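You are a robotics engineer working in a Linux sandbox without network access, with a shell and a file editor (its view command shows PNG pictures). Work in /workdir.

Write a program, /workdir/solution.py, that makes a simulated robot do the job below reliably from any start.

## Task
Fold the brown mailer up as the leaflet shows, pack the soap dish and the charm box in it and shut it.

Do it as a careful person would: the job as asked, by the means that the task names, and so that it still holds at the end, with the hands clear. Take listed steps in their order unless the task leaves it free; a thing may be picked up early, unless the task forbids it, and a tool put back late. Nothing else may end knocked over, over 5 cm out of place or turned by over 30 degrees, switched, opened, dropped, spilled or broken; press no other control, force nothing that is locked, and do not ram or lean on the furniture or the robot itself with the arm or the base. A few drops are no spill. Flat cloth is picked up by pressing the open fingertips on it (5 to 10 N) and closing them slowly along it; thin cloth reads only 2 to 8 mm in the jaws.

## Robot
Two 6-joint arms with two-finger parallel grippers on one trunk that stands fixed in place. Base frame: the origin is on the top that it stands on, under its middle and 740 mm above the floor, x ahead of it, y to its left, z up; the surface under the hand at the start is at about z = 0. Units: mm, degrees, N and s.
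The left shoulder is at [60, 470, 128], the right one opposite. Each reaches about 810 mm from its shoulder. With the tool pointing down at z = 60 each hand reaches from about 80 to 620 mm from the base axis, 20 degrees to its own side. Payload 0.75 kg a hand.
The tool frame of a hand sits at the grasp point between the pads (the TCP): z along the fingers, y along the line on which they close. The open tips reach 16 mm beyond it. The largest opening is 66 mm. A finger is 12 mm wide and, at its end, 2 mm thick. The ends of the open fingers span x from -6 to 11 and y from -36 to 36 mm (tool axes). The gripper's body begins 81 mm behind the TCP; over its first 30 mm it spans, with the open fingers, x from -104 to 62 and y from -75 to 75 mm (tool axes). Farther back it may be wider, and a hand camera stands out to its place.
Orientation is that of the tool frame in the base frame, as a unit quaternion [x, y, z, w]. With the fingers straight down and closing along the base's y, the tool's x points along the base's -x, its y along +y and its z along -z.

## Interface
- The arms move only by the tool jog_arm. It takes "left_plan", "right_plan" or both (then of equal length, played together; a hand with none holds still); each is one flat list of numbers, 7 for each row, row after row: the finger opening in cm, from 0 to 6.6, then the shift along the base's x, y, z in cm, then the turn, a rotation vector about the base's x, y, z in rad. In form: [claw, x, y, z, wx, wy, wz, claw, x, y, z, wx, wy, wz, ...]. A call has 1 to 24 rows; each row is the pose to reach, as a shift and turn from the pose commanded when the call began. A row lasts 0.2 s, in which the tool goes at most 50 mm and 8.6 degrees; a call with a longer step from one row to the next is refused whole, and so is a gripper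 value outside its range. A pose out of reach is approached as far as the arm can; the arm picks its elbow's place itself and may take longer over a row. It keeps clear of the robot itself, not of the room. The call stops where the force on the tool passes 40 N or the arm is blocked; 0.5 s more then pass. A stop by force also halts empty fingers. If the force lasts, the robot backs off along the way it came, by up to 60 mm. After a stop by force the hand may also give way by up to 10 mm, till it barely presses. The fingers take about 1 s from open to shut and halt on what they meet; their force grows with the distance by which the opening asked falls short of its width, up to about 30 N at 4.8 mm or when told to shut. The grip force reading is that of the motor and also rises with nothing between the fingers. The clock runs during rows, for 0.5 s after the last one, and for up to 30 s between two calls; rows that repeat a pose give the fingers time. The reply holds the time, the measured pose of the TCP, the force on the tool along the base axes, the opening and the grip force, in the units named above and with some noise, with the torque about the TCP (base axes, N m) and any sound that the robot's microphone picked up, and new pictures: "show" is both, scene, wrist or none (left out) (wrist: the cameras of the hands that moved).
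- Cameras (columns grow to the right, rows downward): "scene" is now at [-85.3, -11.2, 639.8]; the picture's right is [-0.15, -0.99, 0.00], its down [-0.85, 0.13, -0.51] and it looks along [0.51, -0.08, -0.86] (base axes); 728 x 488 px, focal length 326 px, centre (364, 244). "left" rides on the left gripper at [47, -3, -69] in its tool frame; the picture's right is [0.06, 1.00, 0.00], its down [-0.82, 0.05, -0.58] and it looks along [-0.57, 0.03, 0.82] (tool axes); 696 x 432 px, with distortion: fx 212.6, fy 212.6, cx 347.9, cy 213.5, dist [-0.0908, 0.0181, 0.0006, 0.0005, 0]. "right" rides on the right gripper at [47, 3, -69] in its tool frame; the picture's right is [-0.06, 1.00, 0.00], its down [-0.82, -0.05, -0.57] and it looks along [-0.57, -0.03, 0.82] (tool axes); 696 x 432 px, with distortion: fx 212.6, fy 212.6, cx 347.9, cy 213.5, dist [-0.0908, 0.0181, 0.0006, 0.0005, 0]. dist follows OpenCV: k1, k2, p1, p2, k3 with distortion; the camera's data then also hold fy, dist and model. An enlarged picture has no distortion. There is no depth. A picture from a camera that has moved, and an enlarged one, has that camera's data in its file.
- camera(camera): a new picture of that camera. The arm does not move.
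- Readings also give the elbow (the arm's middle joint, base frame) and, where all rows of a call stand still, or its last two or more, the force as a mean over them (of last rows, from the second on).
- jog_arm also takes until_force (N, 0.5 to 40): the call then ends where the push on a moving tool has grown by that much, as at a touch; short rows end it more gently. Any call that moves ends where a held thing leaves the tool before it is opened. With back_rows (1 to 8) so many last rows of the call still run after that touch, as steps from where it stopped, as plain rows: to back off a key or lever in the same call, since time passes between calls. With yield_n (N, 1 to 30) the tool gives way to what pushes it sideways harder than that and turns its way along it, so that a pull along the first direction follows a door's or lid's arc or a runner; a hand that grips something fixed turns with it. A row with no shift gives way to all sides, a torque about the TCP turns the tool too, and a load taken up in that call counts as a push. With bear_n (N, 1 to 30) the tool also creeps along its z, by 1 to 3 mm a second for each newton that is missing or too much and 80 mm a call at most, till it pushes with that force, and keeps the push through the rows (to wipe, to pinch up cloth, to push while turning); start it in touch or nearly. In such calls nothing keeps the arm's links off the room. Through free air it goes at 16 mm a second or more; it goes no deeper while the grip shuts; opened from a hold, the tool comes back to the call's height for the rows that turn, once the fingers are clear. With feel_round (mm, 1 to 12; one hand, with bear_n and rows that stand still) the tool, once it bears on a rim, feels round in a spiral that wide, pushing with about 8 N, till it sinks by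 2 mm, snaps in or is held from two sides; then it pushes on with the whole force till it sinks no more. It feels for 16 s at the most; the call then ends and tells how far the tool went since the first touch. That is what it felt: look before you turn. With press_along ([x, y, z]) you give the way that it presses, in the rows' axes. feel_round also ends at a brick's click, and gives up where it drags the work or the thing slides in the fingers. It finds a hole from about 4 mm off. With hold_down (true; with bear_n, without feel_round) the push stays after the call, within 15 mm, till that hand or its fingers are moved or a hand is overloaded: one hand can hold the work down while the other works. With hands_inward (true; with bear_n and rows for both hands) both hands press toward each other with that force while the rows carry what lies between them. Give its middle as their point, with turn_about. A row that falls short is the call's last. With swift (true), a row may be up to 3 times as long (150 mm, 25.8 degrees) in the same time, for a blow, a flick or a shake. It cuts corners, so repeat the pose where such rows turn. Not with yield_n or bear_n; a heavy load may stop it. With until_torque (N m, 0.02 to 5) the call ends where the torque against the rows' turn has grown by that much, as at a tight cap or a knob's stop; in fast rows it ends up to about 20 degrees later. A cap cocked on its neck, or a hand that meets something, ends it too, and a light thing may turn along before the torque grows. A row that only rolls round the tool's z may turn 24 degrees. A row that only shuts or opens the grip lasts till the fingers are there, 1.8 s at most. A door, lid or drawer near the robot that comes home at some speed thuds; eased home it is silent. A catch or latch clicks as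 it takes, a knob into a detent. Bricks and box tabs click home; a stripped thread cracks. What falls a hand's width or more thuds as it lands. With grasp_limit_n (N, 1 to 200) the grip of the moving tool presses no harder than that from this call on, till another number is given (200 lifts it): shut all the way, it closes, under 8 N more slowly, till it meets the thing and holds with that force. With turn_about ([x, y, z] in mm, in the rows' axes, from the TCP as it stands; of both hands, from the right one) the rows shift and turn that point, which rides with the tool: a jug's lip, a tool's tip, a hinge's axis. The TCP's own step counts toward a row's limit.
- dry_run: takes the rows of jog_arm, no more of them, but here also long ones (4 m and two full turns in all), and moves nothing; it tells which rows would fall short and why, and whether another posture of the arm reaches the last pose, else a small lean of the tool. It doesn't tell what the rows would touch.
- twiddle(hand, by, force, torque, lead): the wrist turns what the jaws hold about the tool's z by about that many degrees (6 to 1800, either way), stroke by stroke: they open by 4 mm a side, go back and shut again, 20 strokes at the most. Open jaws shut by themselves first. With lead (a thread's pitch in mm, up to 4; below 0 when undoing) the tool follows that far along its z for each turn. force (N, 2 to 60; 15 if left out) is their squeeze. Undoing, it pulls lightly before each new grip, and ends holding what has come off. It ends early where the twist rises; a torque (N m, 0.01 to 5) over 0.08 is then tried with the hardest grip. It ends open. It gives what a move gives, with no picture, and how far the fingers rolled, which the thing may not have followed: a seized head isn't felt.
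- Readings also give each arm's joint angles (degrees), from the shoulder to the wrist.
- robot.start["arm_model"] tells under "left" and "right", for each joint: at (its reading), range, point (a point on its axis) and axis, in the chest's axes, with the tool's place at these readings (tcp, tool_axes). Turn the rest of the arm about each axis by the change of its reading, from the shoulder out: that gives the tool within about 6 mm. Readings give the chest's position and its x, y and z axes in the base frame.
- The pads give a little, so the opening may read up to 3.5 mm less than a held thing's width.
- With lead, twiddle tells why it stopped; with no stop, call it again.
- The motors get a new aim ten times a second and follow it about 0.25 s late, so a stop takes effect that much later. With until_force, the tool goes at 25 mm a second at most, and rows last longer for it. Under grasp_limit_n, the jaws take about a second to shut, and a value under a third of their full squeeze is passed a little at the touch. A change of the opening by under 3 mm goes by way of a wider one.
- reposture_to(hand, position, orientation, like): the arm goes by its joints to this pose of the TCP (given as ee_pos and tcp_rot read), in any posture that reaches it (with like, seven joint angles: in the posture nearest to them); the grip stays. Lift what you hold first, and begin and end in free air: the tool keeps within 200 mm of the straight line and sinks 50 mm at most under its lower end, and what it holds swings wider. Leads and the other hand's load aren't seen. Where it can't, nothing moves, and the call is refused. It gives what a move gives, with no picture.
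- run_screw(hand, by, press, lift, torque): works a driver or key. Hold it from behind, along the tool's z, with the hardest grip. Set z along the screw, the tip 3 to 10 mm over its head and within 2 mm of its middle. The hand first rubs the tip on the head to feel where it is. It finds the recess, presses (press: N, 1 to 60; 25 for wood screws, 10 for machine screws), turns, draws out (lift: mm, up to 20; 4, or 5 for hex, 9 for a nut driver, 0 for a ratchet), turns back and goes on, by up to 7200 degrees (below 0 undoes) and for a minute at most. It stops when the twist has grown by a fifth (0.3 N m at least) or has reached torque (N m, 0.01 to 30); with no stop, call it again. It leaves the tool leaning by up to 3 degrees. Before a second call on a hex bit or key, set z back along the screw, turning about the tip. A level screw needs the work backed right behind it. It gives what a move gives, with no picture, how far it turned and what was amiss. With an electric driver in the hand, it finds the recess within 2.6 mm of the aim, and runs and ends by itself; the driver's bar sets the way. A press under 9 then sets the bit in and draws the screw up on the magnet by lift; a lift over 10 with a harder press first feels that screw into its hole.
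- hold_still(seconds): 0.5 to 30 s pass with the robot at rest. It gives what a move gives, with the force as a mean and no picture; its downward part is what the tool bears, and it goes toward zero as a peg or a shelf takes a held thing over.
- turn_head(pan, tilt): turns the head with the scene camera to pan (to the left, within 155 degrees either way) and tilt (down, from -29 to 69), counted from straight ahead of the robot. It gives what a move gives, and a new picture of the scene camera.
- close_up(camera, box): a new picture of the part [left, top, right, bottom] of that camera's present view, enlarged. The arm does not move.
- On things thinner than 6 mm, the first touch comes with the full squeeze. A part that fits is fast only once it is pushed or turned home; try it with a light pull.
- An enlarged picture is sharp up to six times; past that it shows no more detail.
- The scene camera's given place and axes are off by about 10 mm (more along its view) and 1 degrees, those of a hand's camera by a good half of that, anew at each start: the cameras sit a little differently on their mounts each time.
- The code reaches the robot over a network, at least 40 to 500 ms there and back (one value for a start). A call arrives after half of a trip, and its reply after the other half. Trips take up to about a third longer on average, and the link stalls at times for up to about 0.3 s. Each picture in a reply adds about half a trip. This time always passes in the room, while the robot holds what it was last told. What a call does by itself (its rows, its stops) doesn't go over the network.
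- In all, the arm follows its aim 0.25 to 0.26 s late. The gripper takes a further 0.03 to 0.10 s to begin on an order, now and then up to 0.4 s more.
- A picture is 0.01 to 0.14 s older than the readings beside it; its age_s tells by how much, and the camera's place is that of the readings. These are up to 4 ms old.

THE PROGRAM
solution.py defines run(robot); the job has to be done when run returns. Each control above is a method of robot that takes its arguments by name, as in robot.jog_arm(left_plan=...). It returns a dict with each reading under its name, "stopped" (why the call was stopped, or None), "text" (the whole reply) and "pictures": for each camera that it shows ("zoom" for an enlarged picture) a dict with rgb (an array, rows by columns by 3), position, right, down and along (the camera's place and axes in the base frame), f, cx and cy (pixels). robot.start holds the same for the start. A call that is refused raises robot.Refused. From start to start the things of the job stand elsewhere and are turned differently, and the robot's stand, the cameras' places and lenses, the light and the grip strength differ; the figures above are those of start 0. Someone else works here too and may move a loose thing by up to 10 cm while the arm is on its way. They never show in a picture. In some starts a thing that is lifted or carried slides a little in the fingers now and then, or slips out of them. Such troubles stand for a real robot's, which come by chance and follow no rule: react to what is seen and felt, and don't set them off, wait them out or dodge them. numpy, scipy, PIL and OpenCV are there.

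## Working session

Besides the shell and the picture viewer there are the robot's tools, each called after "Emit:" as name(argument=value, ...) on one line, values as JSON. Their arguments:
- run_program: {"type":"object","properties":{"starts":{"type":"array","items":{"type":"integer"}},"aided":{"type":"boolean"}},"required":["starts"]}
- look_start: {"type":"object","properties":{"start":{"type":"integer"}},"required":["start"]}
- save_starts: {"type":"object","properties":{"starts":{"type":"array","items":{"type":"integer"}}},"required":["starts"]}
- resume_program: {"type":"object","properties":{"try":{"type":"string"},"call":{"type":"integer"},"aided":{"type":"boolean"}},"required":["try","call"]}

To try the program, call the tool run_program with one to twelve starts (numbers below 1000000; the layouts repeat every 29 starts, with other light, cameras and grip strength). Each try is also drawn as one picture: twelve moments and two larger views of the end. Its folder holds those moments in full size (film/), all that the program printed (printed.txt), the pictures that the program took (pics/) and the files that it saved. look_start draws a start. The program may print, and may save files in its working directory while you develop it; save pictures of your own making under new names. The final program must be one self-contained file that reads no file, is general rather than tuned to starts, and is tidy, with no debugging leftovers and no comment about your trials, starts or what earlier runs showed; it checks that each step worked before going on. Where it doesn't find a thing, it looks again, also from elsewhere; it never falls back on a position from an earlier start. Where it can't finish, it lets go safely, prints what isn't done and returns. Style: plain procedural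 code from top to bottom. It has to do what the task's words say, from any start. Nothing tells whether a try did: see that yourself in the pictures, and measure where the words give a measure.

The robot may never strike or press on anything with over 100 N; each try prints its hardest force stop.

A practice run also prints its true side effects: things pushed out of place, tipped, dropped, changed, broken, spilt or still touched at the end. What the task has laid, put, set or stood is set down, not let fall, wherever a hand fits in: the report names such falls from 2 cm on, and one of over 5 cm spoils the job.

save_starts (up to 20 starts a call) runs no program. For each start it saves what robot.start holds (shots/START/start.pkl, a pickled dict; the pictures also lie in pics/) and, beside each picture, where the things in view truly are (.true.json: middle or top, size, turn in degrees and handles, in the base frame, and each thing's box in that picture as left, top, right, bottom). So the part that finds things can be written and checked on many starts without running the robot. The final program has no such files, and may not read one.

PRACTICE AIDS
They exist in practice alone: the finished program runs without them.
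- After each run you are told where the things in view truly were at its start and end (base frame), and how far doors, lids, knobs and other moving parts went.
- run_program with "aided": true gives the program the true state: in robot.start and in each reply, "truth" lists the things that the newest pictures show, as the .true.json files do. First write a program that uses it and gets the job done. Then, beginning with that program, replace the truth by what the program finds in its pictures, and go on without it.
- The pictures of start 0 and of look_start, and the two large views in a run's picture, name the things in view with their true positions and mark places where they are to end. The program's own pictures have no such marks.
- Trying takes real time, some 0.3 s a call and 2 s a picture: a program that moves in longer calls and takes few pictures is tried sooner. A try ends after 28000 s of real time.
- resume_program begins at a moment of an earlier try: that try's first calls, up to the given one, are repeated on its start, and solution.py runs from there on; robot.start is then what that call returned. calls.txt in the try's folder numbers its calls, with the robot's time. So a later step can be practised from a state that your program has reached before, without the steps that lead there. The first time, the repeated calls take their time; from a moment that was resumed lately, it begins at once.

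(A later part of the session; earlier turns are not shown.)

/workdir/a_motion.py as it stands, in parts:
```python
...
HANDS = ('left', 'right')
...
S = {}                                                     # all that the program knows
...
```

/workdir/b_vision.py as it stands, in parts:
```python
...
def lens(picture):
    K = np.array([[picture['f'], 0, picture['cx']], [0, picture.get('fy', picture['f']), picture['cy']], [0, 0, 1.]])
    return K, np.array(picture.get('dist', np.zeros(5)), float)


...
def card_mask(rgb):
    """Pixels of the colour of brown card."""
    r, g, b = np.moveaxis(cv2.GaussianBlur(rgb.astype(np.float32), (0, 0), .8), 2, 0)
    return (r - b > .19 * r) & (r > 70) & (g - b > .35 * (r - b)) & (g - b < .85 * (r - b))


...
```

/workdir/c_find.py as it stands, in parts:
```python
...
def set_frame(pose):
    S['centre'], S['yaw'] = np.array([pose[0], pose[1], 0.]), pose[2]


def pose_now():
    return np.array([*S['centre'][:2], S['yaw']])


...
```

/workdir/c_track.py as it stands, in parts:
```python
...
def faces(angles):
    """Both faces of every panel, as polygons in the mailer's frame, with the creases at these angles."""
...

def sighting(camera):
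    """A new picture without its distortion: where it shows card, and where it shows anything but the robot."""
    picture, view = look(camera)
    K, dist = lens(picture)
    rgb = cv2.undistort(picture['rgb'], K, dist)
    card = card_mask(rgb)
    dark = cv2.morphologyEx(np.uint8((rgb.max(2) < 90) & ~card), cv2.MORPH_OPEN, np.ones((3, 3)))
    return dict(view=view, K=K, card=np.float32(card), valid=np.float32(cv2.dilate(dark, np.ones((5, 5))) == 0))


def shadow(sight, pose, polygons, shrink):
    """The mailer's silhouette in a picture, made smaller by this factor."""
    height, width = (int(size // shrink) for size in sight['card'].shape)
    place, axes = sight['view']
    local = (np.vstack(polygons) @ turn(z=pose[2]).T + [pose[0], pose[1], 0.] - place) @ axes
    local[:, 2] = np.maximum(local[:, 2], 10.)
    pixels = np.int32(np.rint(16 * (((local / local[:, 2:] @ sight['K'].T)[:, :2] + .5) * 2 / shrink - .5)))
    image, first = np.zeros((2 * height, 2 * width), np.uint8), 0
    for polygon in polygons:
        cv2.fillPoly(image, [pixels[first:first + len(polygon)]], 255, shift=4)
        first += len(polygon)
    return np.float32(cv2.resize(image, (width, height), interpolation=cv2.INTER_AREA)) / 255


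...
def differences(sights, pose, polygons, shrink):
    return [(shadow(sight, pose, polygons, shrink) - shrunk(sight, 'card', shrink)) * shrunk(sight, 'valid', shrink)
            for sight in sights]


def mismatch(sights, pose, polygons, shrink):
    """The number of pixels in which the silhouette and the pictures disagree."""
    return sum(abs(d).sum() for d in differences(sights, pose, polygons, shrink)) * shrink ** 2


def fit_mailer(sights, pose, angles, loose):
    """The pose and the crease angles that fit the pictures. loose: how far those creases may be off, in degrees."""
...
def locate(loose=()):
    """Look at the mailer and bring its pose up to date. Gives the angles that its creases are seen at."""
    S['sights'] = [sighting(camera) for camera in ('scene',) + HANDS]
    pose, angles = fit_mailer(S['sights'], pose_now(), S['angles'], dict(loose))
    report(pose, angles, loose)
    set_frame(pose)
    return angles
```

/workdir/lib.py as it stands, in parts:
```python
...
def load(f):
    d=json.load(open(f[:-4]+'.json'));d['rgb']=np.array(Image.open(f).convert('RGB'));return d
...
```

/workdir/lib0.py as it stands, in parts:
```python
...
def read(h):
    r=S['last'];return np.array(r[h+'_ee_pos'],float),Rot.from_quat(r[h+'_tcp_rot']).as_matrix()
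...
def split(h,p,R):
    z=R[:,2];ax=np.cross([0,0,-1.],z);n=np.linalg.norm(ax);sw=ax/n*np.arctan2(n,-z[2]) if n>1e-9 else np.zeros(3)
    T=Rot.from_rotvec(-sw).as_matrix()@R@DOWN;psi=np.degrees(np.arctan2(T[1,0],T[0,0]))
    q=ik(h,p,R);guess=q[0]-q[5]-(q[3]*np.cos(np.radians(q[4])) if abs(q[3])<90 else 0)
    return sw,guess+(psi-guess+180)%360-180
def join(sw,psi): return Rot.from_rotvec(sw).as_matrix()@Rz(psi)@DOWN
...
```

```bash
cd /workdir && cat d_pack.py d_shut.py
```

```text
# ---------------------------------------------------------------- moving the two things

def over(place, z, roll, grip, push=0.):
    """An aim in the base frame. roll: the way that the tool's -x points, and that the hand leans."""
    return dict(at=np.r_[place[:2], z], roll=roll, swing=np.cross(UP, np.r_[20 * polar(roll), 0.]), grip=grip, finger=0,
                push=-push * UP, shut=0)


def hand_for(place):
    return 'left' if place[1] > 0 else 'right'


def bearing(place):
    """Direction and distance of a place from the nearer shoulder."""
    x, y = place[:2] - SHOULDER[hand_for(place)][:2]
    return np.degrees(np.arctan2(y, x)), np.hypot(x, y)


def find_ware(name):
    """Look for a thing on the table: with the scene camera, turning the head if need be, and with the hands' cameras."""
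    for pan in (0, 30, -30):
        for camera in ('scene',) + HANDS:
            if camera == 'scene' and pan:
                S['robot'].turn_head(pan=pan, tilt=66)
            place = ware_in(name, *look(camera))
            if camera == 'scene' and pan:
                S['robot'].turn_head(pan=0, tilt=66)
            if place is not None:
                return place
        move({hand: [aim(hand, (300, 60 + 2 * pan, 200), (0, 0), -90, 66, 0)] for hand in HANDS}, step=40, wait=1)
    raise Trouble(f'the {name} was not found')


def hover(name, place):
    """Bring the nearer hand over a thing. Gives its place as the hand's camera sees it, or None."""
    hand = hand_for(place)
    for _ in range(4):
        way = bearing(place)[0]
        move({hand: [over(place[:2] + 20 * polar(way), 75, way, 66)]}, step=40, wait=1)
        seen = ware_in(name, *look(hand))
        note('   seen', name, seen, place)
        if seen is None or np.hypot(*(seen - place)[:2]) < 15:
            return seen
        place = seen


def drag(name, place, goal):
    """Slide a thing over the table with the shut fingers."""
    hand, place = hand_for(place), hover(name, place)
    if place is not None:
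        z, way = TOPS[name], bearing(place)[0]
        move({hand: [over(place, 45, way, 0), over(place, z + 8, way, 0)]}, step=15)
        move({hand: [over(place, z, way, 0, 4)]}, step=5)
        st('drag')
        move({hand: [over(goal, z, bearing(goal)[0], 0, 4)]}, step=12)
        move({hand: [over(goal, z + 8, bearing(goal)[0], 0), over(goal, 90, bearing(goal)[0], 0)]}, step=20)


def in_the_way(name, place, poses):
    """Whether a thing lies near the flat blank at any of these poses."""
    points = np.c_[np.mgrid[-1:2, -1:2].reshape(2, -1).T * WARES[name] / 2, np.zeros(9)] @ turn(z=place[2]).T
    return min(off_outline(to_mailer(points + [*place[:2], 0.], pose)[:, :2]).min() for pose in poses) < 38


def make_room(goal):
    """Slide the two things aside where they lie on the blank's way to this pose."""
    for name in WARES:
        for _ in range(3):
            place = find_ware(name)
            if not in_the_way(name, place, np.linspace(pose_now(), goal, 9)[2:]):
                break
            drag(name, place, np.array([250., np.sign(place[1]) * 350 + goal[1]]))
            stand_clear()


def pick(name, place):
    """Grip a thing across its width and lift it. False if it is not in the hand."""
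    hand, (way, distance) = hand_for(place), bearing(place)
    if distance - 75 * abs(polar(place[2] - way)[1]) < 100 or distance < 150:
        drag(name, place, place[:2] + (215 - distance) * polar(way))
        return False
    place = hover(name, place)
    if place is None:
        return False
    roll = way / 2 + (place[2] - way / 2 + 90) % 180 - 90
    move({hand: [over(place, 60, roll, 66), over(place, 30, roll, 66)]}, step=20)
    settle(hand)
    move({hand: [over(place, 1, roll, 66, 2)]}, step=8, wait=1)
    note('   down', miss(hand))
    if miss(hand)[2] < 8:
        move({hand: [dict(at=S[hand]['aim']['at'] + (miss(hand)[2] + 2) * UP, push=np.zeros(3))]})
        move({hand: [dict(grip=WARES[name][1], shut=1)]}, wait=4)
    move({hand: [dict(at=np.r_[place[:2], 20], push=np.zeros(3))]}, step=12)
    note('   width', S['last'][hand + '_width'])
    return holding(hand, name)


def holding(hand, name):
    return abs(S['last'][hand + '_width'] - WARES[name][1] + 2) < 6


def put_in(hand, name, half):
    """Carry a thing over the side wall and set it down, tilted a little so that the fingers clear the walls.

    half: -1 for the half of the mailer that is far from this hand, +1 for the near one."""
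    u = half * (WARES[name][1] / 2 + 8.5)
    go(hand, dict(at=(215, -25, 40), lean=(-12 * half, -20), mount=-90), step=25)
    if holding(hand, name):
        go(hand, dict(at=(185, -20, 95)), dict(at=(u - 15 * half, -8, 92)), step=25)
    if not holding(hand, name):
        return
    settle(hand)
    go(hand, dict(at=(u - 8 * half, -2, 55)), dict(at=(u - 3 * half, 5, 28)), step=12)
    settle(hand, within=2)
    go(hand, dict(at=(u, 6, 10)), step=5, wait=1)
    st('set')
    go(hand, dict(grip=WARES[name][1] + 9, shut=0), wait=3)
    go(hand, dict(at=(u - 16 * half, -18, 85)), step=15)


def wares_inside(hand):
    """Where the things lie in the mailer, in its own frame."""
    go(hand, dict(at=(25, -30, 120), lean=(12, -20), mount=-90, grip=0, shut=0), wait=1)
    picture, view = look(hand)
    places = {name: ware_in(name, picture, view, 3.) for name in WARES}
    places = {name: np.r_[to_mailer(np.r_[place[:2], 0.], pose_now())[:2], (place[2] - S['yaw']) % 180 - 90]
              for name, place in places.items() if place is not None}
    note('   inside', places)
    return {name: place for name, place in places.items() if abs(place[0]) < 75 and abs(place[1]) < 50}


def pack():
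    inside = {}
    for name in WARES:
        for _ in range(6):
            place = find_ware(name)
            hand = hand_for(place)
            if pick(name, place):
                put_in(hand, name, 1 if any(other[0] * side(hand) < 0 for other in inside.values()) else -1)
                inside = wares_inside(hand)
            else:
                move({hand: [dict(grip=66., shut=0), dict(at=S[hand]['aim']['at'] + 50 * UP)]})
            stand_clear()
            locate()
            mark('packed')
            if name in inside:
                break
        else:
            raise Trouble(f'the {name} could not be put into the mailer')
# ---------------------------------------------------------------- shutting the lid

def hold_box(hand):
    """Press the shut fingers on the top of a side wall."""
    for u in (85, 88, 82):
        go(hand, dict(at=(u + 25, -45, 110), lean=(36, -15), mount=-90, grip=0, finger=0), dict(at=(u, -38, 72)), step=40)
        settle(hand)
        go(hand, dict(at=(u, -38, 61), push=(0, 0, -3)), dict(push=(0, 0, -12)), step=4)
        st('holding', 1)
        if fingertip(hand)[2] > 56:
            return
        go(hand, dict(push=(0, 0, 0)), dict(at=(u + 10, -38, 85)))


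def tuck_aim(angle, along, u):
    """The aim of a hand that holds the upright lid or its tuck, with the tuck bent forward by this angle."""
    tuck = flap_at((0, 0), (0, -1), (-1, 0), 53.)
    return dict(at=np.array([u, 61., 170.]) + along * ray(tuck, 90 - angle), axes=posture(tuck, 90 - angle, -25), finger=0)


def take_lid(hand, along, u):
    """Grip the upright lid from above, that far over the tuck's crease."""
    go(hand, dict(at=(200, 0, 240), lean=(25, 0), mount=0, grip=36, finger=0), tuck_aim(0, 75, u + 40), step=40)
    settle(hand)
    go(hand, tuck_aim(0, along, u), step=20)
    settle(hand)
    close_on_card(hand)


def fold_wing(hand):
    """Push a wing round with the fingertips while the other hand holds the lid."""
    def behind(angle, gap=4):
        u, y = 38 * polar(angle) + gap * polar(angle - 90)
        return 76.4 + u, 60 - y, 122
    helper = other(hand)
    take_lid(helper, -14, -5)
    go(helper, dict(push=(0, 0, -4)))
    go(hand, dict(at=(200, 60, 150), lean=(25, 5), mount=-90, grip=0, finger=0), dict(at=(170, 100, 135)), dict(at=(114, 100, 122)), step=40)
    settle(hand)
    for angle, lean in (-15, (25, 5)), (30, (28, 0)), (60, (30, -10)), (90, (30, -20)), (120, (24, -28)), (147, (16, -30)):
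        go(hand, dict(at=behind(angle), lean=lean), step=10)
        st(angle, 1)
    dwell(6)
    st('dwelt', 1)
    go(hand, dict(at=behind(120), lean=(24, -28)), dict(at=behind(85, 8), lean=(30, -20)), dict(at=(140, -10, 130)), step=15)
    go(helper, dict(push=(0, 0, 0), grip=36), tuck_aim(0, 75, 35), dict(at=(200, 0, 240)), step=30)
    st('wing', 1)


def crease_tuck(hand):
    take_lid(hand, 28, 10)
    for angle, back in (30, 0), (60, 5), (84, 18):
        one = tuck_aim(angle, 28, 10)
        go(hand, {**one, 'at': one['at'] + (0, back, 0)}, step=10)
        st(angle, 1)
    dwell(5)
    go(hand, tuck_aim(55, 28, 10), dict(grip=30), tuck_aim(55, 75, 35), step=15)
    S['angles']['tuck'] = 54.
    st('tuck', 1)


def on_lid(lid, back):
    """A point of the lid's outer face, that far back from the tuck's crease."""
    return np.r_[10., (57.5, 61.) + (109 - back) * polar(90 + lid) + 1.5 * polar(lid)]


def on_tuck(lid, tuck, along, gap=0):
    """A point of the tuck's outer face, with the lid's and the tuck's creases at these angles."""
    return np.r_[10., (57.5, 61.) + 109 * polar(90 + lid) + along * polar(90 + lid + tuck) + (1.5 + gap) * polar(lid + tuck)]


def tuck_in(hand):
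    """Bend the tuck under with one finger, pinch it and the lid between both, and lead it behind the front wall."""
    def leaning(angle):
        return tuck_aim(angle, 0, 0)['axes']
    go(hand, dict(at=(30, 10, 250), axes=leaning(0), grip=46, finger=-1), dict(at=on_tuck(0, 54, 37, 14)))
    settle(hand)
    for lid, tuck, along in (1, 56, 37), (4, 75, 36), (8, 95, 35), (10, 108, 34), (11, 116, 34):
        go(hand, dict(at=on_tuck(lid, tuck, along)), step=6)
        st((lid, tuck), 1)
    mark('bent')
    go(hand, dict(finger=0, grip=36), wait=2)
    st('pinched')
    for lid, far in (16, 20), (25, 23), (37, 27), (50, 30), (60, 30), (68, 30):
        front, back = on_tuck(lid, 117, 34), on_lid(lid, far)
        _, y, z = back - front
        go(hand, dict(at=front, axes=leaning(np.degrees(np.arctan2(z, y))), grip=34, finger=-1), step=8)
        st(lid, 1)
    mark('entered')
    for lid, lean, grip in (68, 25, 50), (72, 8, 62), (80, 5, 62), (88, 5, 62):
        go(hand, dict(at=on_lid(lid, 30), axes=leaning(lean), grip=grip, finger=1), step=6)
        st(lid)


def press_lid(hand):
    go(hand, dict(at=on_lid(91, 30), push=(0, 0, -8)), wait=3)
    st('pressed')
    dwell(8)
    go(hand, dict(push=(0, 0, 0)), dict(at=(10, -22, 150)), step=10)
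    st('off', 1)


def shut_lid():
    hold_box('left')
    crease_tuck('right')
    mark('creased')
    tuck_in('right')
    press_lid('right')
    unhold('left', (40, 0, 50))
    go('right', dict(at=(200, -30, 170)))


def shut_mailer():
    for hand in HANDS:
        fold('a wing of the lid', {('wing', side(hand)): 72}, (), fold_wing, hand)
    shut_lid()
    stand_clear()
    S['angles'].update(lid=90., tuck=90.)
    if locate({'lid': 30})['lid'] < 82:
        raise Trouble('the lid would not stay shut')
```

```bash
cd /workdir && nproc && ls runs/079_start15/ && grep -h locate runs/079_start15/log.txt | cut -c1-200; cat fake.py e.py
```

```text
2
calls.txt
film
film.png
loc113.pkl
loc121.pkl
loc135.pkl
loc39.pkl
loc47.pkl
loc68.pkl
loc82.pkl
loc90.pkl
loc98.pkl
log.txt
pics
printed.txt
solution.py
states.pkl
   locate [315.3   4.2  93.1] [-2.7  4.2  3.1]  | true  [(315, 3, 2, 93.0, 0)]
   locate [319.4  -1.4  91. ] [ 1.4 -1.4  1. ]  | true  [(319, -2, 2, 91.0, 0)]
   locate [320.5  -0.   90.7] [ 1.1  1.3 -0.3] front=29 back=1 front ear1=-10 front ear-1=-9 | true fw=87 lfe=-10 rfe=-10 [(321, -1, 2, 91.0, 0)]
   locate [308.2  -0.6  93.6] [-12.3  -0.5   2.9] front=29 back=2 front ear1=-11 front ear-1=-9 | true fw=87 lfe=-10 rfe=-10 [(308, -1, 2, 94.0, 0)]
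   locate [311.3   0.8  93.2] [-6.7  0.8  3.2] front=29 back=2 front ear1=-9 front ear-1=-9 | true fw=87 lfe=-10 rfe=-10 [(312, 0, 2, 93.0, 0)]
   locate [312.5  -0.3  92.5] [-5.5 -0.3  2.5] front=28 back=2 front ear1=-8 front ear-1=-9 | true fw=87 lfe=-10 rfe=-10 [(313, -1, 2, 92.0, 0)]
   locate [300.7  -2.1  95.1] [-11.8  -1.8   2.6] front=29 back=2 front ear1=-11 front ear-1=-8 | true fw=87 lfe=-10 rfe=-10 [(301, -3, 2, 95.0, 0)]
   locate [314.9  -1.4  91.2] [-3.1 -1.4  1.2] front=29 back=2 front ear1=-9 front ear-1=-9 | true fw=87 lfe=-10 rfe=-10 [(315, -2, 2, 91.0, 0)]
   locate [302.5  -3.   93.5] [-12.4  -1.6   2.3] front=31 back=2 front ear1=-10 front ear-1=-10 | true fw=87 lfe=-10 rfe=-10 [(303, -4, 2, 93.0, 0)]
# offline check of a whole dev build (joint limits, crashes): python3 fake.py [layout]
import sys,pickle,json,glob
N=int(sys.argv[1]) if sys.argv[1:] else 16
src=open('solution.py').read();exec(compile(src,'solution.py','exec'))
T=json.load(open(glob.glob(f'shots/{N}/pics/*scene.true.json')[0]));T={x['name']:np.array([*x['centre'][:2],x['yaw']],float) for x in (T if isinstance(T,list) else T['things']) if 'centre' in x and 'yaw' in x}
class Fake:
    Refused=Exception
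    def __init__(s): s.start=pickle.load(open(f'shots/{N}/start.pkl','rb'));s.t=0
    def jog_arm(s,**k):
        r=dict(S['last']);r['stopped']=None;r['text']='click click';r['time']=r['time']+len(k['left_plan'])/35+.8
        for h in HANDS:
            rows=np.reshape(k[h+'_plan'],(-1,7));assert len(rows)<=24 and 0<=rows[:,0].min() and rows[:,0].max()<=6.6,rows[:,0]
            d=np.diff(np.vstack([np.zeros(7),rows]),axis=0)
            Rs=Rotation.from_rotvec(np.vstack([np.zeros(3),rows[:,4:]]));an=np.degrees((Rs[1:]*Rs[:-1].inv()).magnitude()).max()
            if np.linalg.norm(d[:,1:4],axis=1).max()>4.8 or an>8.3: note('LONG',h,np.linalg.norm(d[:,1:4],axis=1).max(),an)
            row=rows[-1];p0,R0=S[h]['sent'];p=p0+row[1:4]*10;R=Rotation.from_rotvec(row[4:]).as_matrix()@R0
            q=inverse(h,p,R)+S[h]['sag']-STICK*S[h]['way'];p,R,_=forward(h,q)
            r[h+'_ee_pos']=p;r[h+'_tcp_rot']=Rotation.from_matrix(R).as_quat();r[h+'_width']=max(2,S[h]['aim']['grip'])
        return r
    def camera(s,**k): return {}
    def turn_head(s,**k): return {}
def note(*a):print(*a)
def st(*a,**k):pass
def mark(*a,**k):print('mark',a,round(S['last']['time']),end='; ')
def A(*a):return ''
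def settle(*a,**k):pass
def dwell(t):S['last']['time']+=t
def fingertip(h):return side_axes(h).T@(S[h]['aim']['at']-S['centre'])
def locate(loose=()):return {**S['angles'],**{k:(0. if k==('wing',1) and 'back' in loose and len(loose)==3 and S['angles']['outer',1]==0 else 88.) for k,v in dict(loose).items() if v>20}}
def look(c):return None,None
def ware_in(n,*a):return T[n].copy()
def survey():
    set_frame((210.,0,90));move({h:[aim(h,(115,0,60),(40,0),0,66,0)] for h in HANDS});set_frame(T['brown mailer'])
def table_edge(): return {7:318.,0:np.inf,6:np.inf}.get(N,370.)
_drag=drag
def drag(n,p,g):_drag(n,p,g);T[n][:2]=g[:2]
_put=put_in
def put_in(h,n,half):_put(h,n,half);T[n]=np.r_[S['centre'][:2]+[0,36*half*(1 if h=='left' else -1)],0.]
print=(lambda f:lambda *a,**k:None if a and str(a[0]).startswith(('   seen','   down','   width','   inside')) else f(*a,**k))(print)
run(Fake());print('time',S['last']['time'])
def run(robot):
    robot=begin(robot)
    crease_tuck('right');mark('creased')
    tuck_in('right');mark('tucked')
    press_lid('right')
    unhold('left',(40,0,50));go('right',dict(at=(200,-30,170)));stand_clear()
    locate({'lid':40})
    dwell(20);st('end',1)
```

```bash
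cd /workdir && sed -i 's/d=glob.glob(f.runs\/{int(sys.argv\[1\]):03d}_\*.)\[0\]/d=glob.glob("runs\/%03d_start%s"%(int(sys.argv[1].split(":")[0]),(sys.argv[1]+":*").split(":")[1]))[0]/' tl.py && python3 tl.py 79:15 47 68
```

```text
loc47.pkl [319.4  -1.4  91. ]  |  [(319, -2, 2, 91.0, 0)] 0.4s
loc68.pkl [320.5  -0.   90.7] front=29 back=1 front ear1=-10 front ear-1=-9 | fw=87 lfe=-10 rfe=-10 [(321, -1, 2, 91.0, 0)] 0.6s
```

View /workdir/v/a.png

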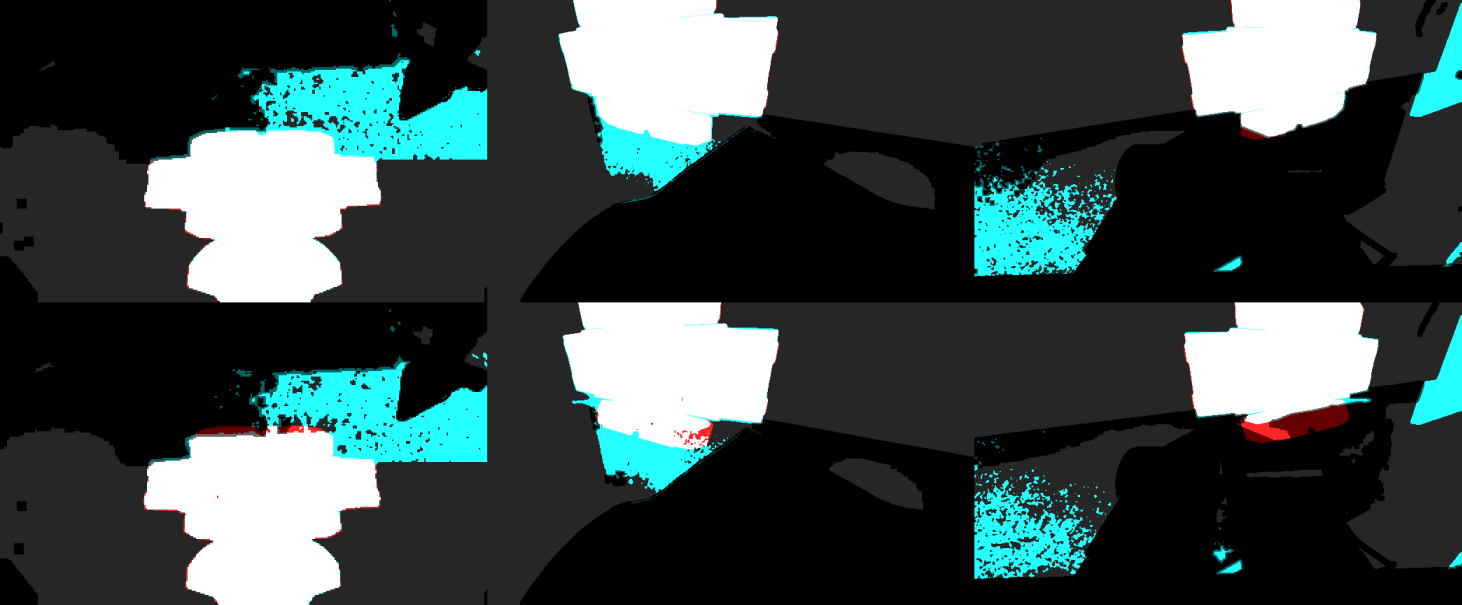

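```bash
cd /workdir && ls runs/079_start15/pics | sed -n 1,200p | grep png | tr '\n' ' ' | cut -c1-900; cat m.py; python3 m.py v/a.png 3 560 runs/079_start15/pics/06[678]_*.png 2>&1 | tail -1
```

```text
000_left.png 000_right.png 000_scene.png 002_scene.png 003_scene.png 005_left.png 006_right.png 009_left.png 010_right.png 013_left.png 014_right.png 016_left.png 017_right.png 020_left.png 021_right.png 024_left.png 025_right.png 028_scene.png 029_scene.png 030_left.png 031_right.png 033_scene.png 034_scene.png 035_scene.png 036_scene.png 043_scene.png 044_left.png 045_right.png 052_scene.png 053_left.png 054_right.png 080_scene.png 081_left.png 082_right.png 098_scene.png 099_left.png 100_right.png 107_scene.png 108_left.png 109_right.png 116_scene.png 117_left.png 118_right.png 133_scene.png 134_left.png 135_right.png 141_scene.png 142_left.png 143_right.png 157_scene.png 158_left.png 159_right.png 160_scene.png 163_scene.png 
import sys
from PIL import Image, ImageDraw
def mont(out, files, cols=2, w=None):
    ims=[Image.open(f).convert('RGB') for f in files]
    if w: ims=[i.resize((w,int(i.height*w/i.width)),Image.LANCZOS) for i in ims]
    W=max(i.width for i in ims);H=max(i.height for i in ims)
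    rows=(len(ims)+cols-1)//cols
    M=Image.new('RGB',(W*cols,H*rows))
    for k,i in enumerate(ims):
        ImageDraw.Draw(i).text((3,3),'/'.join(files[k].split('/')[-3:]),fill=(255,255,0))
        M.paste(i,((k%cols)*W,(k//cols)*H))
    M.save(out)
if __name__=='__main__':
    mont(sys.argv[1],sys.argv[4:],int(sys.argv[2]),int(sys.argv[3]) or None)
FileNotFoundError: [Errno 2] No such file or directory: 'runs/079_start15/pics/06[678]_*.png'
```

```bash
cd /workdir && python3 m.py v/a.png 3 600 runs/079_start15/pics/08[012]_*.png
```

```text
(no output)
```

View /workdir/v/a.png

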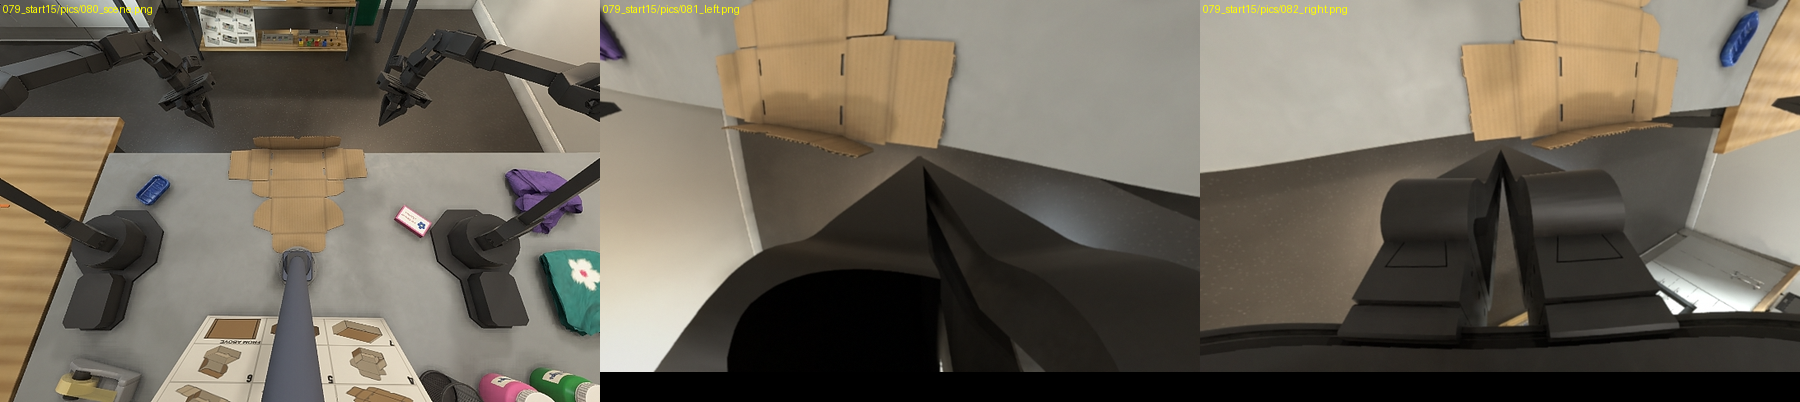

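```bash
cd /workdir && cat > mkset.py <<'EOF'
# collect tracker cases with raw pictures: python3 mkset.py RUN...
import sys,glob,pickle,json,os
from PIL import Image
exec(''.join(open(f).read()+'\n\n' for f in sorted(glob.glob('[a-c]_*.py'))))
os.makedirs('cases',exist_ok=True)
for r in sys.argv[1:]:
  for d in sorted(glob.glob(f'runs/{int(r):03d}_*')):
    if not os.path.exists(d+'/states.pkl'): continue
    st=pickle.load(open(d+'/states.pkl','rb'));st=pickle.loads(st[max(st)])
    pics={c:[] for c in('scene','left','right')}
    for f in sorted(glob.glob(d+'/pics/*.png')):
        c=f.split('_')[-1][:-4]
        if c in pics and c+' gains' in st:
            j=json.load(open(f[:-4]+'.json'));K,dist=lens(j);raw=np.array(Image.open(f).convert('RGB'))
            rgb=cv2.undistort(raw*st[c+' gains'],K,dist);pics[c].append((f,card_mask(rgb)[::4,::4]))
    for f in glob.glob(d+'/loc*.pkl'):
        L=pickle.load(open(f,'rb'));ok=True
        for c,s in zip(pics,L['sights']):
            e,g=min((np.mean(m!=(s['card'][::4,::4]>0)),g) for g,m in pics[c])
            s['file']=g;s['gains']=st[c+' gains'];s['camera']=c;del s['card'],s['valid'];ok&=e<.02
        if ok: pickle.dump(L,open('cases/%s_%03d.pkl'%(d[5:],int(f.split('loc')[1][:-4])),'wb'))
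        else: print('no match',f,e)
EOF
ls runs/*/loc*.pkl | cut -d/ -f2 | sort | uniq -c | tr '\n' ' '; python3 mkset.py 76 77 78 79; ls cases | wc -l; cat runs/079_start15/pics/081_left.json
```

```text
      5 068_start16       3 069_start16       1 071_start16       8 073_start16       2 075_start16       4 076_start16       1 077_start16      16 078_start1      16 078_start14      16 078_start17       6 078_start3       9 079_start1      10 079_start10       9 079_start15      17 079_start19       7 079_start23      11 079_start25      11 079_start27      20 079_start3      14 079_start7       7 079_start9 174
{"position": [331.2, 260.6, 208.7], "right": [-0.0494, 0.9134, -0.404], "down": [0.913, 0.2053, 0.3525], "along": [0.4049, -0.3515, -0.8441], "f": 212.6, "cx": 347.9, "cy": 213.5, "fy": 212.6, "dist": [-0.0908, 0.0181, 0.0006, 0.0005, 0], "model": "radial", "age_s": 0.106}
```

```bash
cd /workdir && python3 - <<'EOF'
import re
s=open('c_track.py').read()
old=s[s.index('def sighting(camera):'):s.index('def shadow(')]
new='''def sighting(camera):
    """A new picture without its distortion: where it shows card, and where it may show the hand's own fingers."""
    picture, view = look(camera)
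    K, dist = lens(picture)
    rgb = cv2.GaussianBlur(cv2.undistort(picture['rgb'], K, dist), (0, 0), .5)
    sight = dict(view=view, K=K, card=card_mask(rgb))
    tint = 1 - rgb[..., 2] / (rgb[..., 0] + 1.)
    sure = sight['card'] & (shadow(sight, pose_now(), faces(S['angles']), 1) > .5)
    card = sight['card'] & (tint > .7 * np.median(tint[sure]) if sure.sum() > 300 else True)
    dark = cv2.morphologyEx(np.uint8((rgb.max(2) < 90) & ~card), cv2.MORPH_OPEN, np.ones((3, 3)))
    v, u = np.indices(card.shape)
    fingers = (camera != 'scene') & (abs(u - 355) < 1.6 * (v - 140))
    return {**sight, 'card': np.float32(card), 'valid': 1 - cv2.dilate(np.float32(dark * (.3 + .7 * fingers)), np.ones((5, 5)))}


'''
s=s.replace(old,new)
old=s[s.index('def locate('):]
new='''def locate(hoped=()):
    """Look at the mailer and bring its pose and creases up to date. hoped: the angles that a step was to bring about."""
    loose = {'front': 6, 'back': 6, **dict.fromkeys(hoped, 30)}
    for _ in range(3):
        S['sights'] = sights = [sighting(camera) for camera in ('scene',) + HANDS]
        fits = [fit_mailer(sights, pose_now(), {**S['angles'], **dict(guess)}, loose) for guess in ([(), hoped] if hoped else [()])]
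        pose, angles = min(fits, key=lambda fit: mismatch(sights, fit[0], faces(fit[1]), 2))
        bare = [-d.clip(None, 0).sum() * 0 + d.clip(0).sum() / (shadow(sight, pose, faces(angles), 2).sum() + 1) for sight, d in zip(sights, differences(sights, pose, faces(angles), 2))]
        report(pose, angles, hoped, bare)
        set_frame(pose)
        S['angles'].update({name: angles[name] for name in loose})
        return
'''
s=s.replace(old,new)
open('c_track.py','w').write(s)
EOF
cat > tc.py <<'EOF'
# tracker on recorded cases: python3 tc.py PATTERN [show]
import sys,glob,pickle,json,re,time
from PIL import Image
exec(''.join(open(f).read()+'\n\n' for f in sorted(glob.glob('[a-c]_*.py'))))
np.set_printoptions(precision=1,suppress=True,linewidth=200)
def look(c):
    s=[s for s in L['sights'] if s['camera']==c][0];j=json.load(open(s['file'][:-4]+'.json'))
    return {**j,'rgb':np.array(Image.open(s['file']).convert('RGB'))*s['gains']},s['view']
def report(pose,angles,hoped,bare): global R;R=(pose,angles,bare)
rows=[];skip=set()
for f in sorted(glob.glob('cases/*'+sys.argv[1]+'*')):
    L=pickle.load(open(f,'rb'));key=f[:-8]
    m=re.search(r'\[\((.*)\)\]',L['truth']);T=np.array(eval(m.group(1)))[[0,1,3]] if m else L['fit'][0]
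    if key in skip: continue
    hoped=L.get('hoped')
    if hoped is None:
        big=[k for k,v in L['loose'].items() if v>20]
        hoped={k:(0. if ('back' in big and k[0]=='wing') else 87.) for k in big}
        if 'front' in big and np.hypot(*(L['fit'][0]-T)[:2])<20 and L['fit'][1]['front']<60 and 'fw=8' in L['truth']: skip.add(key)
    if np.hypot(*(L['fit'][0]-T)[:2])>30: skip.add(key)
    if not hoped and 'all' not in sys.argv: continue
    set_frame(L['pose']);S['angles']=dict(L['angles']);t=time.time();locate(hoped);pose,ang,bare=R
    print(f[6:-4],pose-T,np.round(100*np.array(bare)),' '.join(f"{''.join(map(str,k))}={ang[k]:.0f}" for k in {'front':0,'back':0,**hoped}),'|',re.sub(r'\[.*','',L['truth'])[:60])
    row=[]
    for s in S['sights']:
        m=shadow(s,pose,faces(ang),1);im=np.dstack([m,s['card'],s['card']])*(.4+.6*s['valid'][...,None])+.15*s['valid'][...,None]
        row.append(np.uint8(np.clip(im,0,1)*255)[:432,:696])
    row[0]=cv2.resize(row[0][70:286,174:522],(696,432),interpolation=cv2.INTER_NEAREST)
    rows.append(np.hstack(row))
im=np.vstack(rows[-4:]);cv2.imwrite('v/a.png',cv2.resize(im,None,fx=.6,fy=.6,interpolation=cv2.INTER_AREA)[...,::-1])
EOF
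time python3 tc.py 0
```

```text
077_start16_511 [-0.6  1.3 -0.3] [11. 11. 10.] front=89 back=92 lid=106 | lbe=90 lfe=90 liw=97 llwg=89 low=90 lwt=82 rbe=90 rfe=90 riw
078_start14_080 [-5.   4.1  1.1] [4. 2. 1.] front=87 back=1 | fw=87 lfe=-9 rfe=-9 
078_start14_125 [-5.4  3.7  1.2] [8. 2. 3.] front=87 back=88 | lbe=-17 lfe=-9 rbe=-17 rfe=-9 rlwg=-2 
078_start14_174 [-5.   2.1  1.1] [9. 4. 2.] front=81 back=79 front ear-1=98 back ear-1=101 | lbe=94 lfe=88 rbe=-17 rfe=-9 rlwg=-2 
078_start14_204 [-5.8  2.4  1.1] [9. 5. 3.] front=80 back=80 front ear1=89 back ear1=93 | lbe=94 lfe=88 rbe=92 rfe=88 rlwg=-2 
078_start14_343 [-5.6  3.   0.7] [12. 29. 23.] front=89 back=88 wing1=72 | lbe=90 lfe=90 liw=97 low=90 lwt=82 rbe=90 rfe=90 riw=98 rlwg
078_start14_367 [-4.9  2.1  1.1] [11. 29. 18.] front=89 back=87 wing-1=89 | fw=87 lfe=90 liw=97 llwg=84 low=90 lwt=82 rbe=90 rfe=90 riw=
078_start14_407 [-1.4  3.5  0.7] [10. 17. 13.] front=94 back=88 lid=59 | lbe=90 lfe=90 liw=86 llwg=88 low=90 lwt=93 rfe=90 riw=86 rlw
078_start17_076 [3.8 0.5 0.3] [3. 1. 2.] front=89 back=0 | fw=89 lfe=-15 rfe=-15 
078_start17_134 [ 3.4  1.2 -0. ] [7. 2. 3.] front=88 back=89 | lbe=-18 lfe=-15 rbe=-18 rfe=-15 
078_start17_183 [ 2.9 -0.8 -0.2] [9. 3. 4.] front=82 back=80 front ear-1=98 back ear-1=97 | lbe=88 lfe=89 rbe=-18 rfe=-15 
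078_start17_212 [ 3.1  0.6 -0.2] [10.  3.  4.] front=82 back=83 front ear1=95 back ear1=90 | lbe=88 lfe=89 rbe=83 rfe=90 
078_start17_354 [ 3.7 -0.3  0.4] [11. 21. 25.] front=90 back=87 wing1=81 | lbe=90 lfe=90 liw=99 low=90 lwt=80 rbe=90 rfe=90 riw=99 rlwg
078_start17_374 [4.4 1.8 0.7] [11. 20. 18.] front=90 back=87 wing-1=83 | fw=86 lfe=90 liw=99 llwg=85 low=90 lwt=80 rbe=90 rfe=90 riw=
078_start17_414 [ 5.1  0.9 -0.2] [11. 11. 10.] front=89 back=91 lid=59 | Z=88 lfe=90 liw=99 llwg=88 low=90 lwt=80 l=58 rfe=90 riw=86 
078_start1_078 [ 9.5 -9.4 -2.1] [4. 1. 1.] front=89 back=0 | fw=88 lfe=-13 rfe=-13 
078_start1_124 [ 8.8 -9.8 -1.2] [8. 5. 5.] front=88 back=88 | lbe=-14 lfe=-13 rbe=-14 rfe=-13 
078_start1_173 [ 9.1 -6.2 -1.8] [10.  5.  3.] front=81 back=81 front ear-1=90 back ear-1=92 | lbe=88 lfe=88 rbe=-14 rfe=-13 
078_start1_204 [ 8.3 -6.  -1.8] [7. 3. 3.] front=80 back=77 front ear1=86 back ear1=95 | lbe=88 lfe=88 rbe=95 rfe=84 
078_start3_086 [ 2.  -1.5 -0.7] [4. 1. 1.] front=88 back=1 | fw=88 lfe=-13 rfe=-13 
078_start3_144 [ 1.6 -0.4 -1. ] [4. 2. 1.] front=88 back=8 | fw=88 lfe=-13 rfe=-13 
079_start10_084 [-7.1  5.4  0.6] [4. 2. 1.] front=88 back=-0 | fw=88 lfe=-11 rfe=-11 
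079_start10_134 [-6.5  5.6  0.9] [9. 2. 2.] front=87 back=88 wing1=-5 | lbe=-13 lfe=-11 rbe=-13 rfe=-11 rlwg=-3 
079_start15_068 [-0.3  0.8 -0.3] [4. 1. 2.] front=87 back=0 | fw=87 lfe=-10 rfe=-10 
079_start19_062 [-5.1 -0.   0.1] [4. 2. 1.] front=87 back=-0 | fw=87 lfe=-9 rfe=-9 
079_start19_111 [-4.6 -1.   0.3] [9. 2. 3.] front=87 back=87 wing1=-6 | lbe=-11 lfe=-9 rbe=-11 rfe=-9 rlwg=-2 
079_start1_078 [ 9.2 -8.8 -1.3] [4. 1. 2.] front=89 back=0 | fw=88 lfe=-13 rfe=-13 
079_start1_118 [ 8.3 -8.3 -1.6] [9. 4. 4.] front=87 back=88 wing1=-4 | lbe=-6 lfe=-13 rbe=-6 rfe=-13 
079_start23_070 [2.1 3.  0.2] [3. 2. 2.] front=85 back=-0 | fw=84 
079_start23_112 [0.7 3.1 0.2] [10.  2.  2.] front=85 back=88 wing1=-6 | lbe=-13 rbe=-13 rlwg=-3 
079_start25_070 [0.7 6.1 1.3] [4. 1. 1.] front=90 back=-0 | fw=90 lfe=-20 rfe=-20 
079_start25_111 [1.1 6.5 1.5] [10.  1.  2.] front=89 back=87 wing1=-4 | lbe=-9 lfe=-20 rbe=-9 rfe=-20 
079_start27_062 [ 4.1 -1.9  0.1] [4. 1. 2.] front=88 back=1 | fw=88 lfe=-13 rfe=-13 
079_start27_104 [ 3.3 -2.8 -0.3] [10.  2.  5.] front=87 back=87 wing1=-3 | lbe=-9 lfe=-14 rbe=-9 rfe=-13 
079_start3_086 [ 1.2 -1.  -0.7] [4. 1. 1.] front=88 back=1 | fw=89 lfe=-14 rfe=-14 
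079_start3_128 [ 1.2 -1.8 -0.2] [8. 3. 4.] front=88 back=88 wing1=-7 | lbe=-12 lfe=-14 rbe=-12 rfe=-14 rlwg=-3 
079_start7_062 [ 4.6 -1.3  0.5] [3. 2. 1.] front=89 back=-1 | fw=89 lfe=-15 rfe=-15 
079_start7_103 [ 4.3 -1.5  0. ] [18.  3.  2.] front=88 back=88 wing-1=-1 | lbe=-14 lfe=-15 llwg=-2 rbe=-14 rfe=-15 
079_start9_070 [ 8.6 -2.7 -0. ] [4. 1. 1.] front=90 back=-0 | fw=89 lfe=-16 rfe=-16 
079_start9_112 [ 8.  -2.6 -0.5] [10.  3.  4.] front=89 back=86 wing1=-4 | lbe=-10 lfe=-16 rbe=-10 rfe=-16 
real	1m3.362s
user	1m36.546s
sys	0m5.969s
```

```bash
cd /workdir && python3 tc.py 078_start14_[34]
```

```text
078_start14_343 [-5.6  3.   0.7] [12. 29. 23.] front=89 back=88 wing1=72 | lbe=90 lfe=90 liw=97 low=90 lwt=82 rbe=90 rfe=90 riw=98 rlwg
078_start14_367 [-4.9  2.1  1.1] [11. 29. 18.] front=89 back=87 wing-1=89 | fw=87 lfe=90 liw=97 llwg=84 low=90 lwt=82 rbe=90 rfe=90 riw=
078_start14_407 [-1.4  3.5  0.7] [10. 17. 13.] front=94 back=88 lid=59 | lbe=90 lfe=90 liw=86 llwg=88 low=90 lwt=93 rfe=90 riw=86 rlw
```

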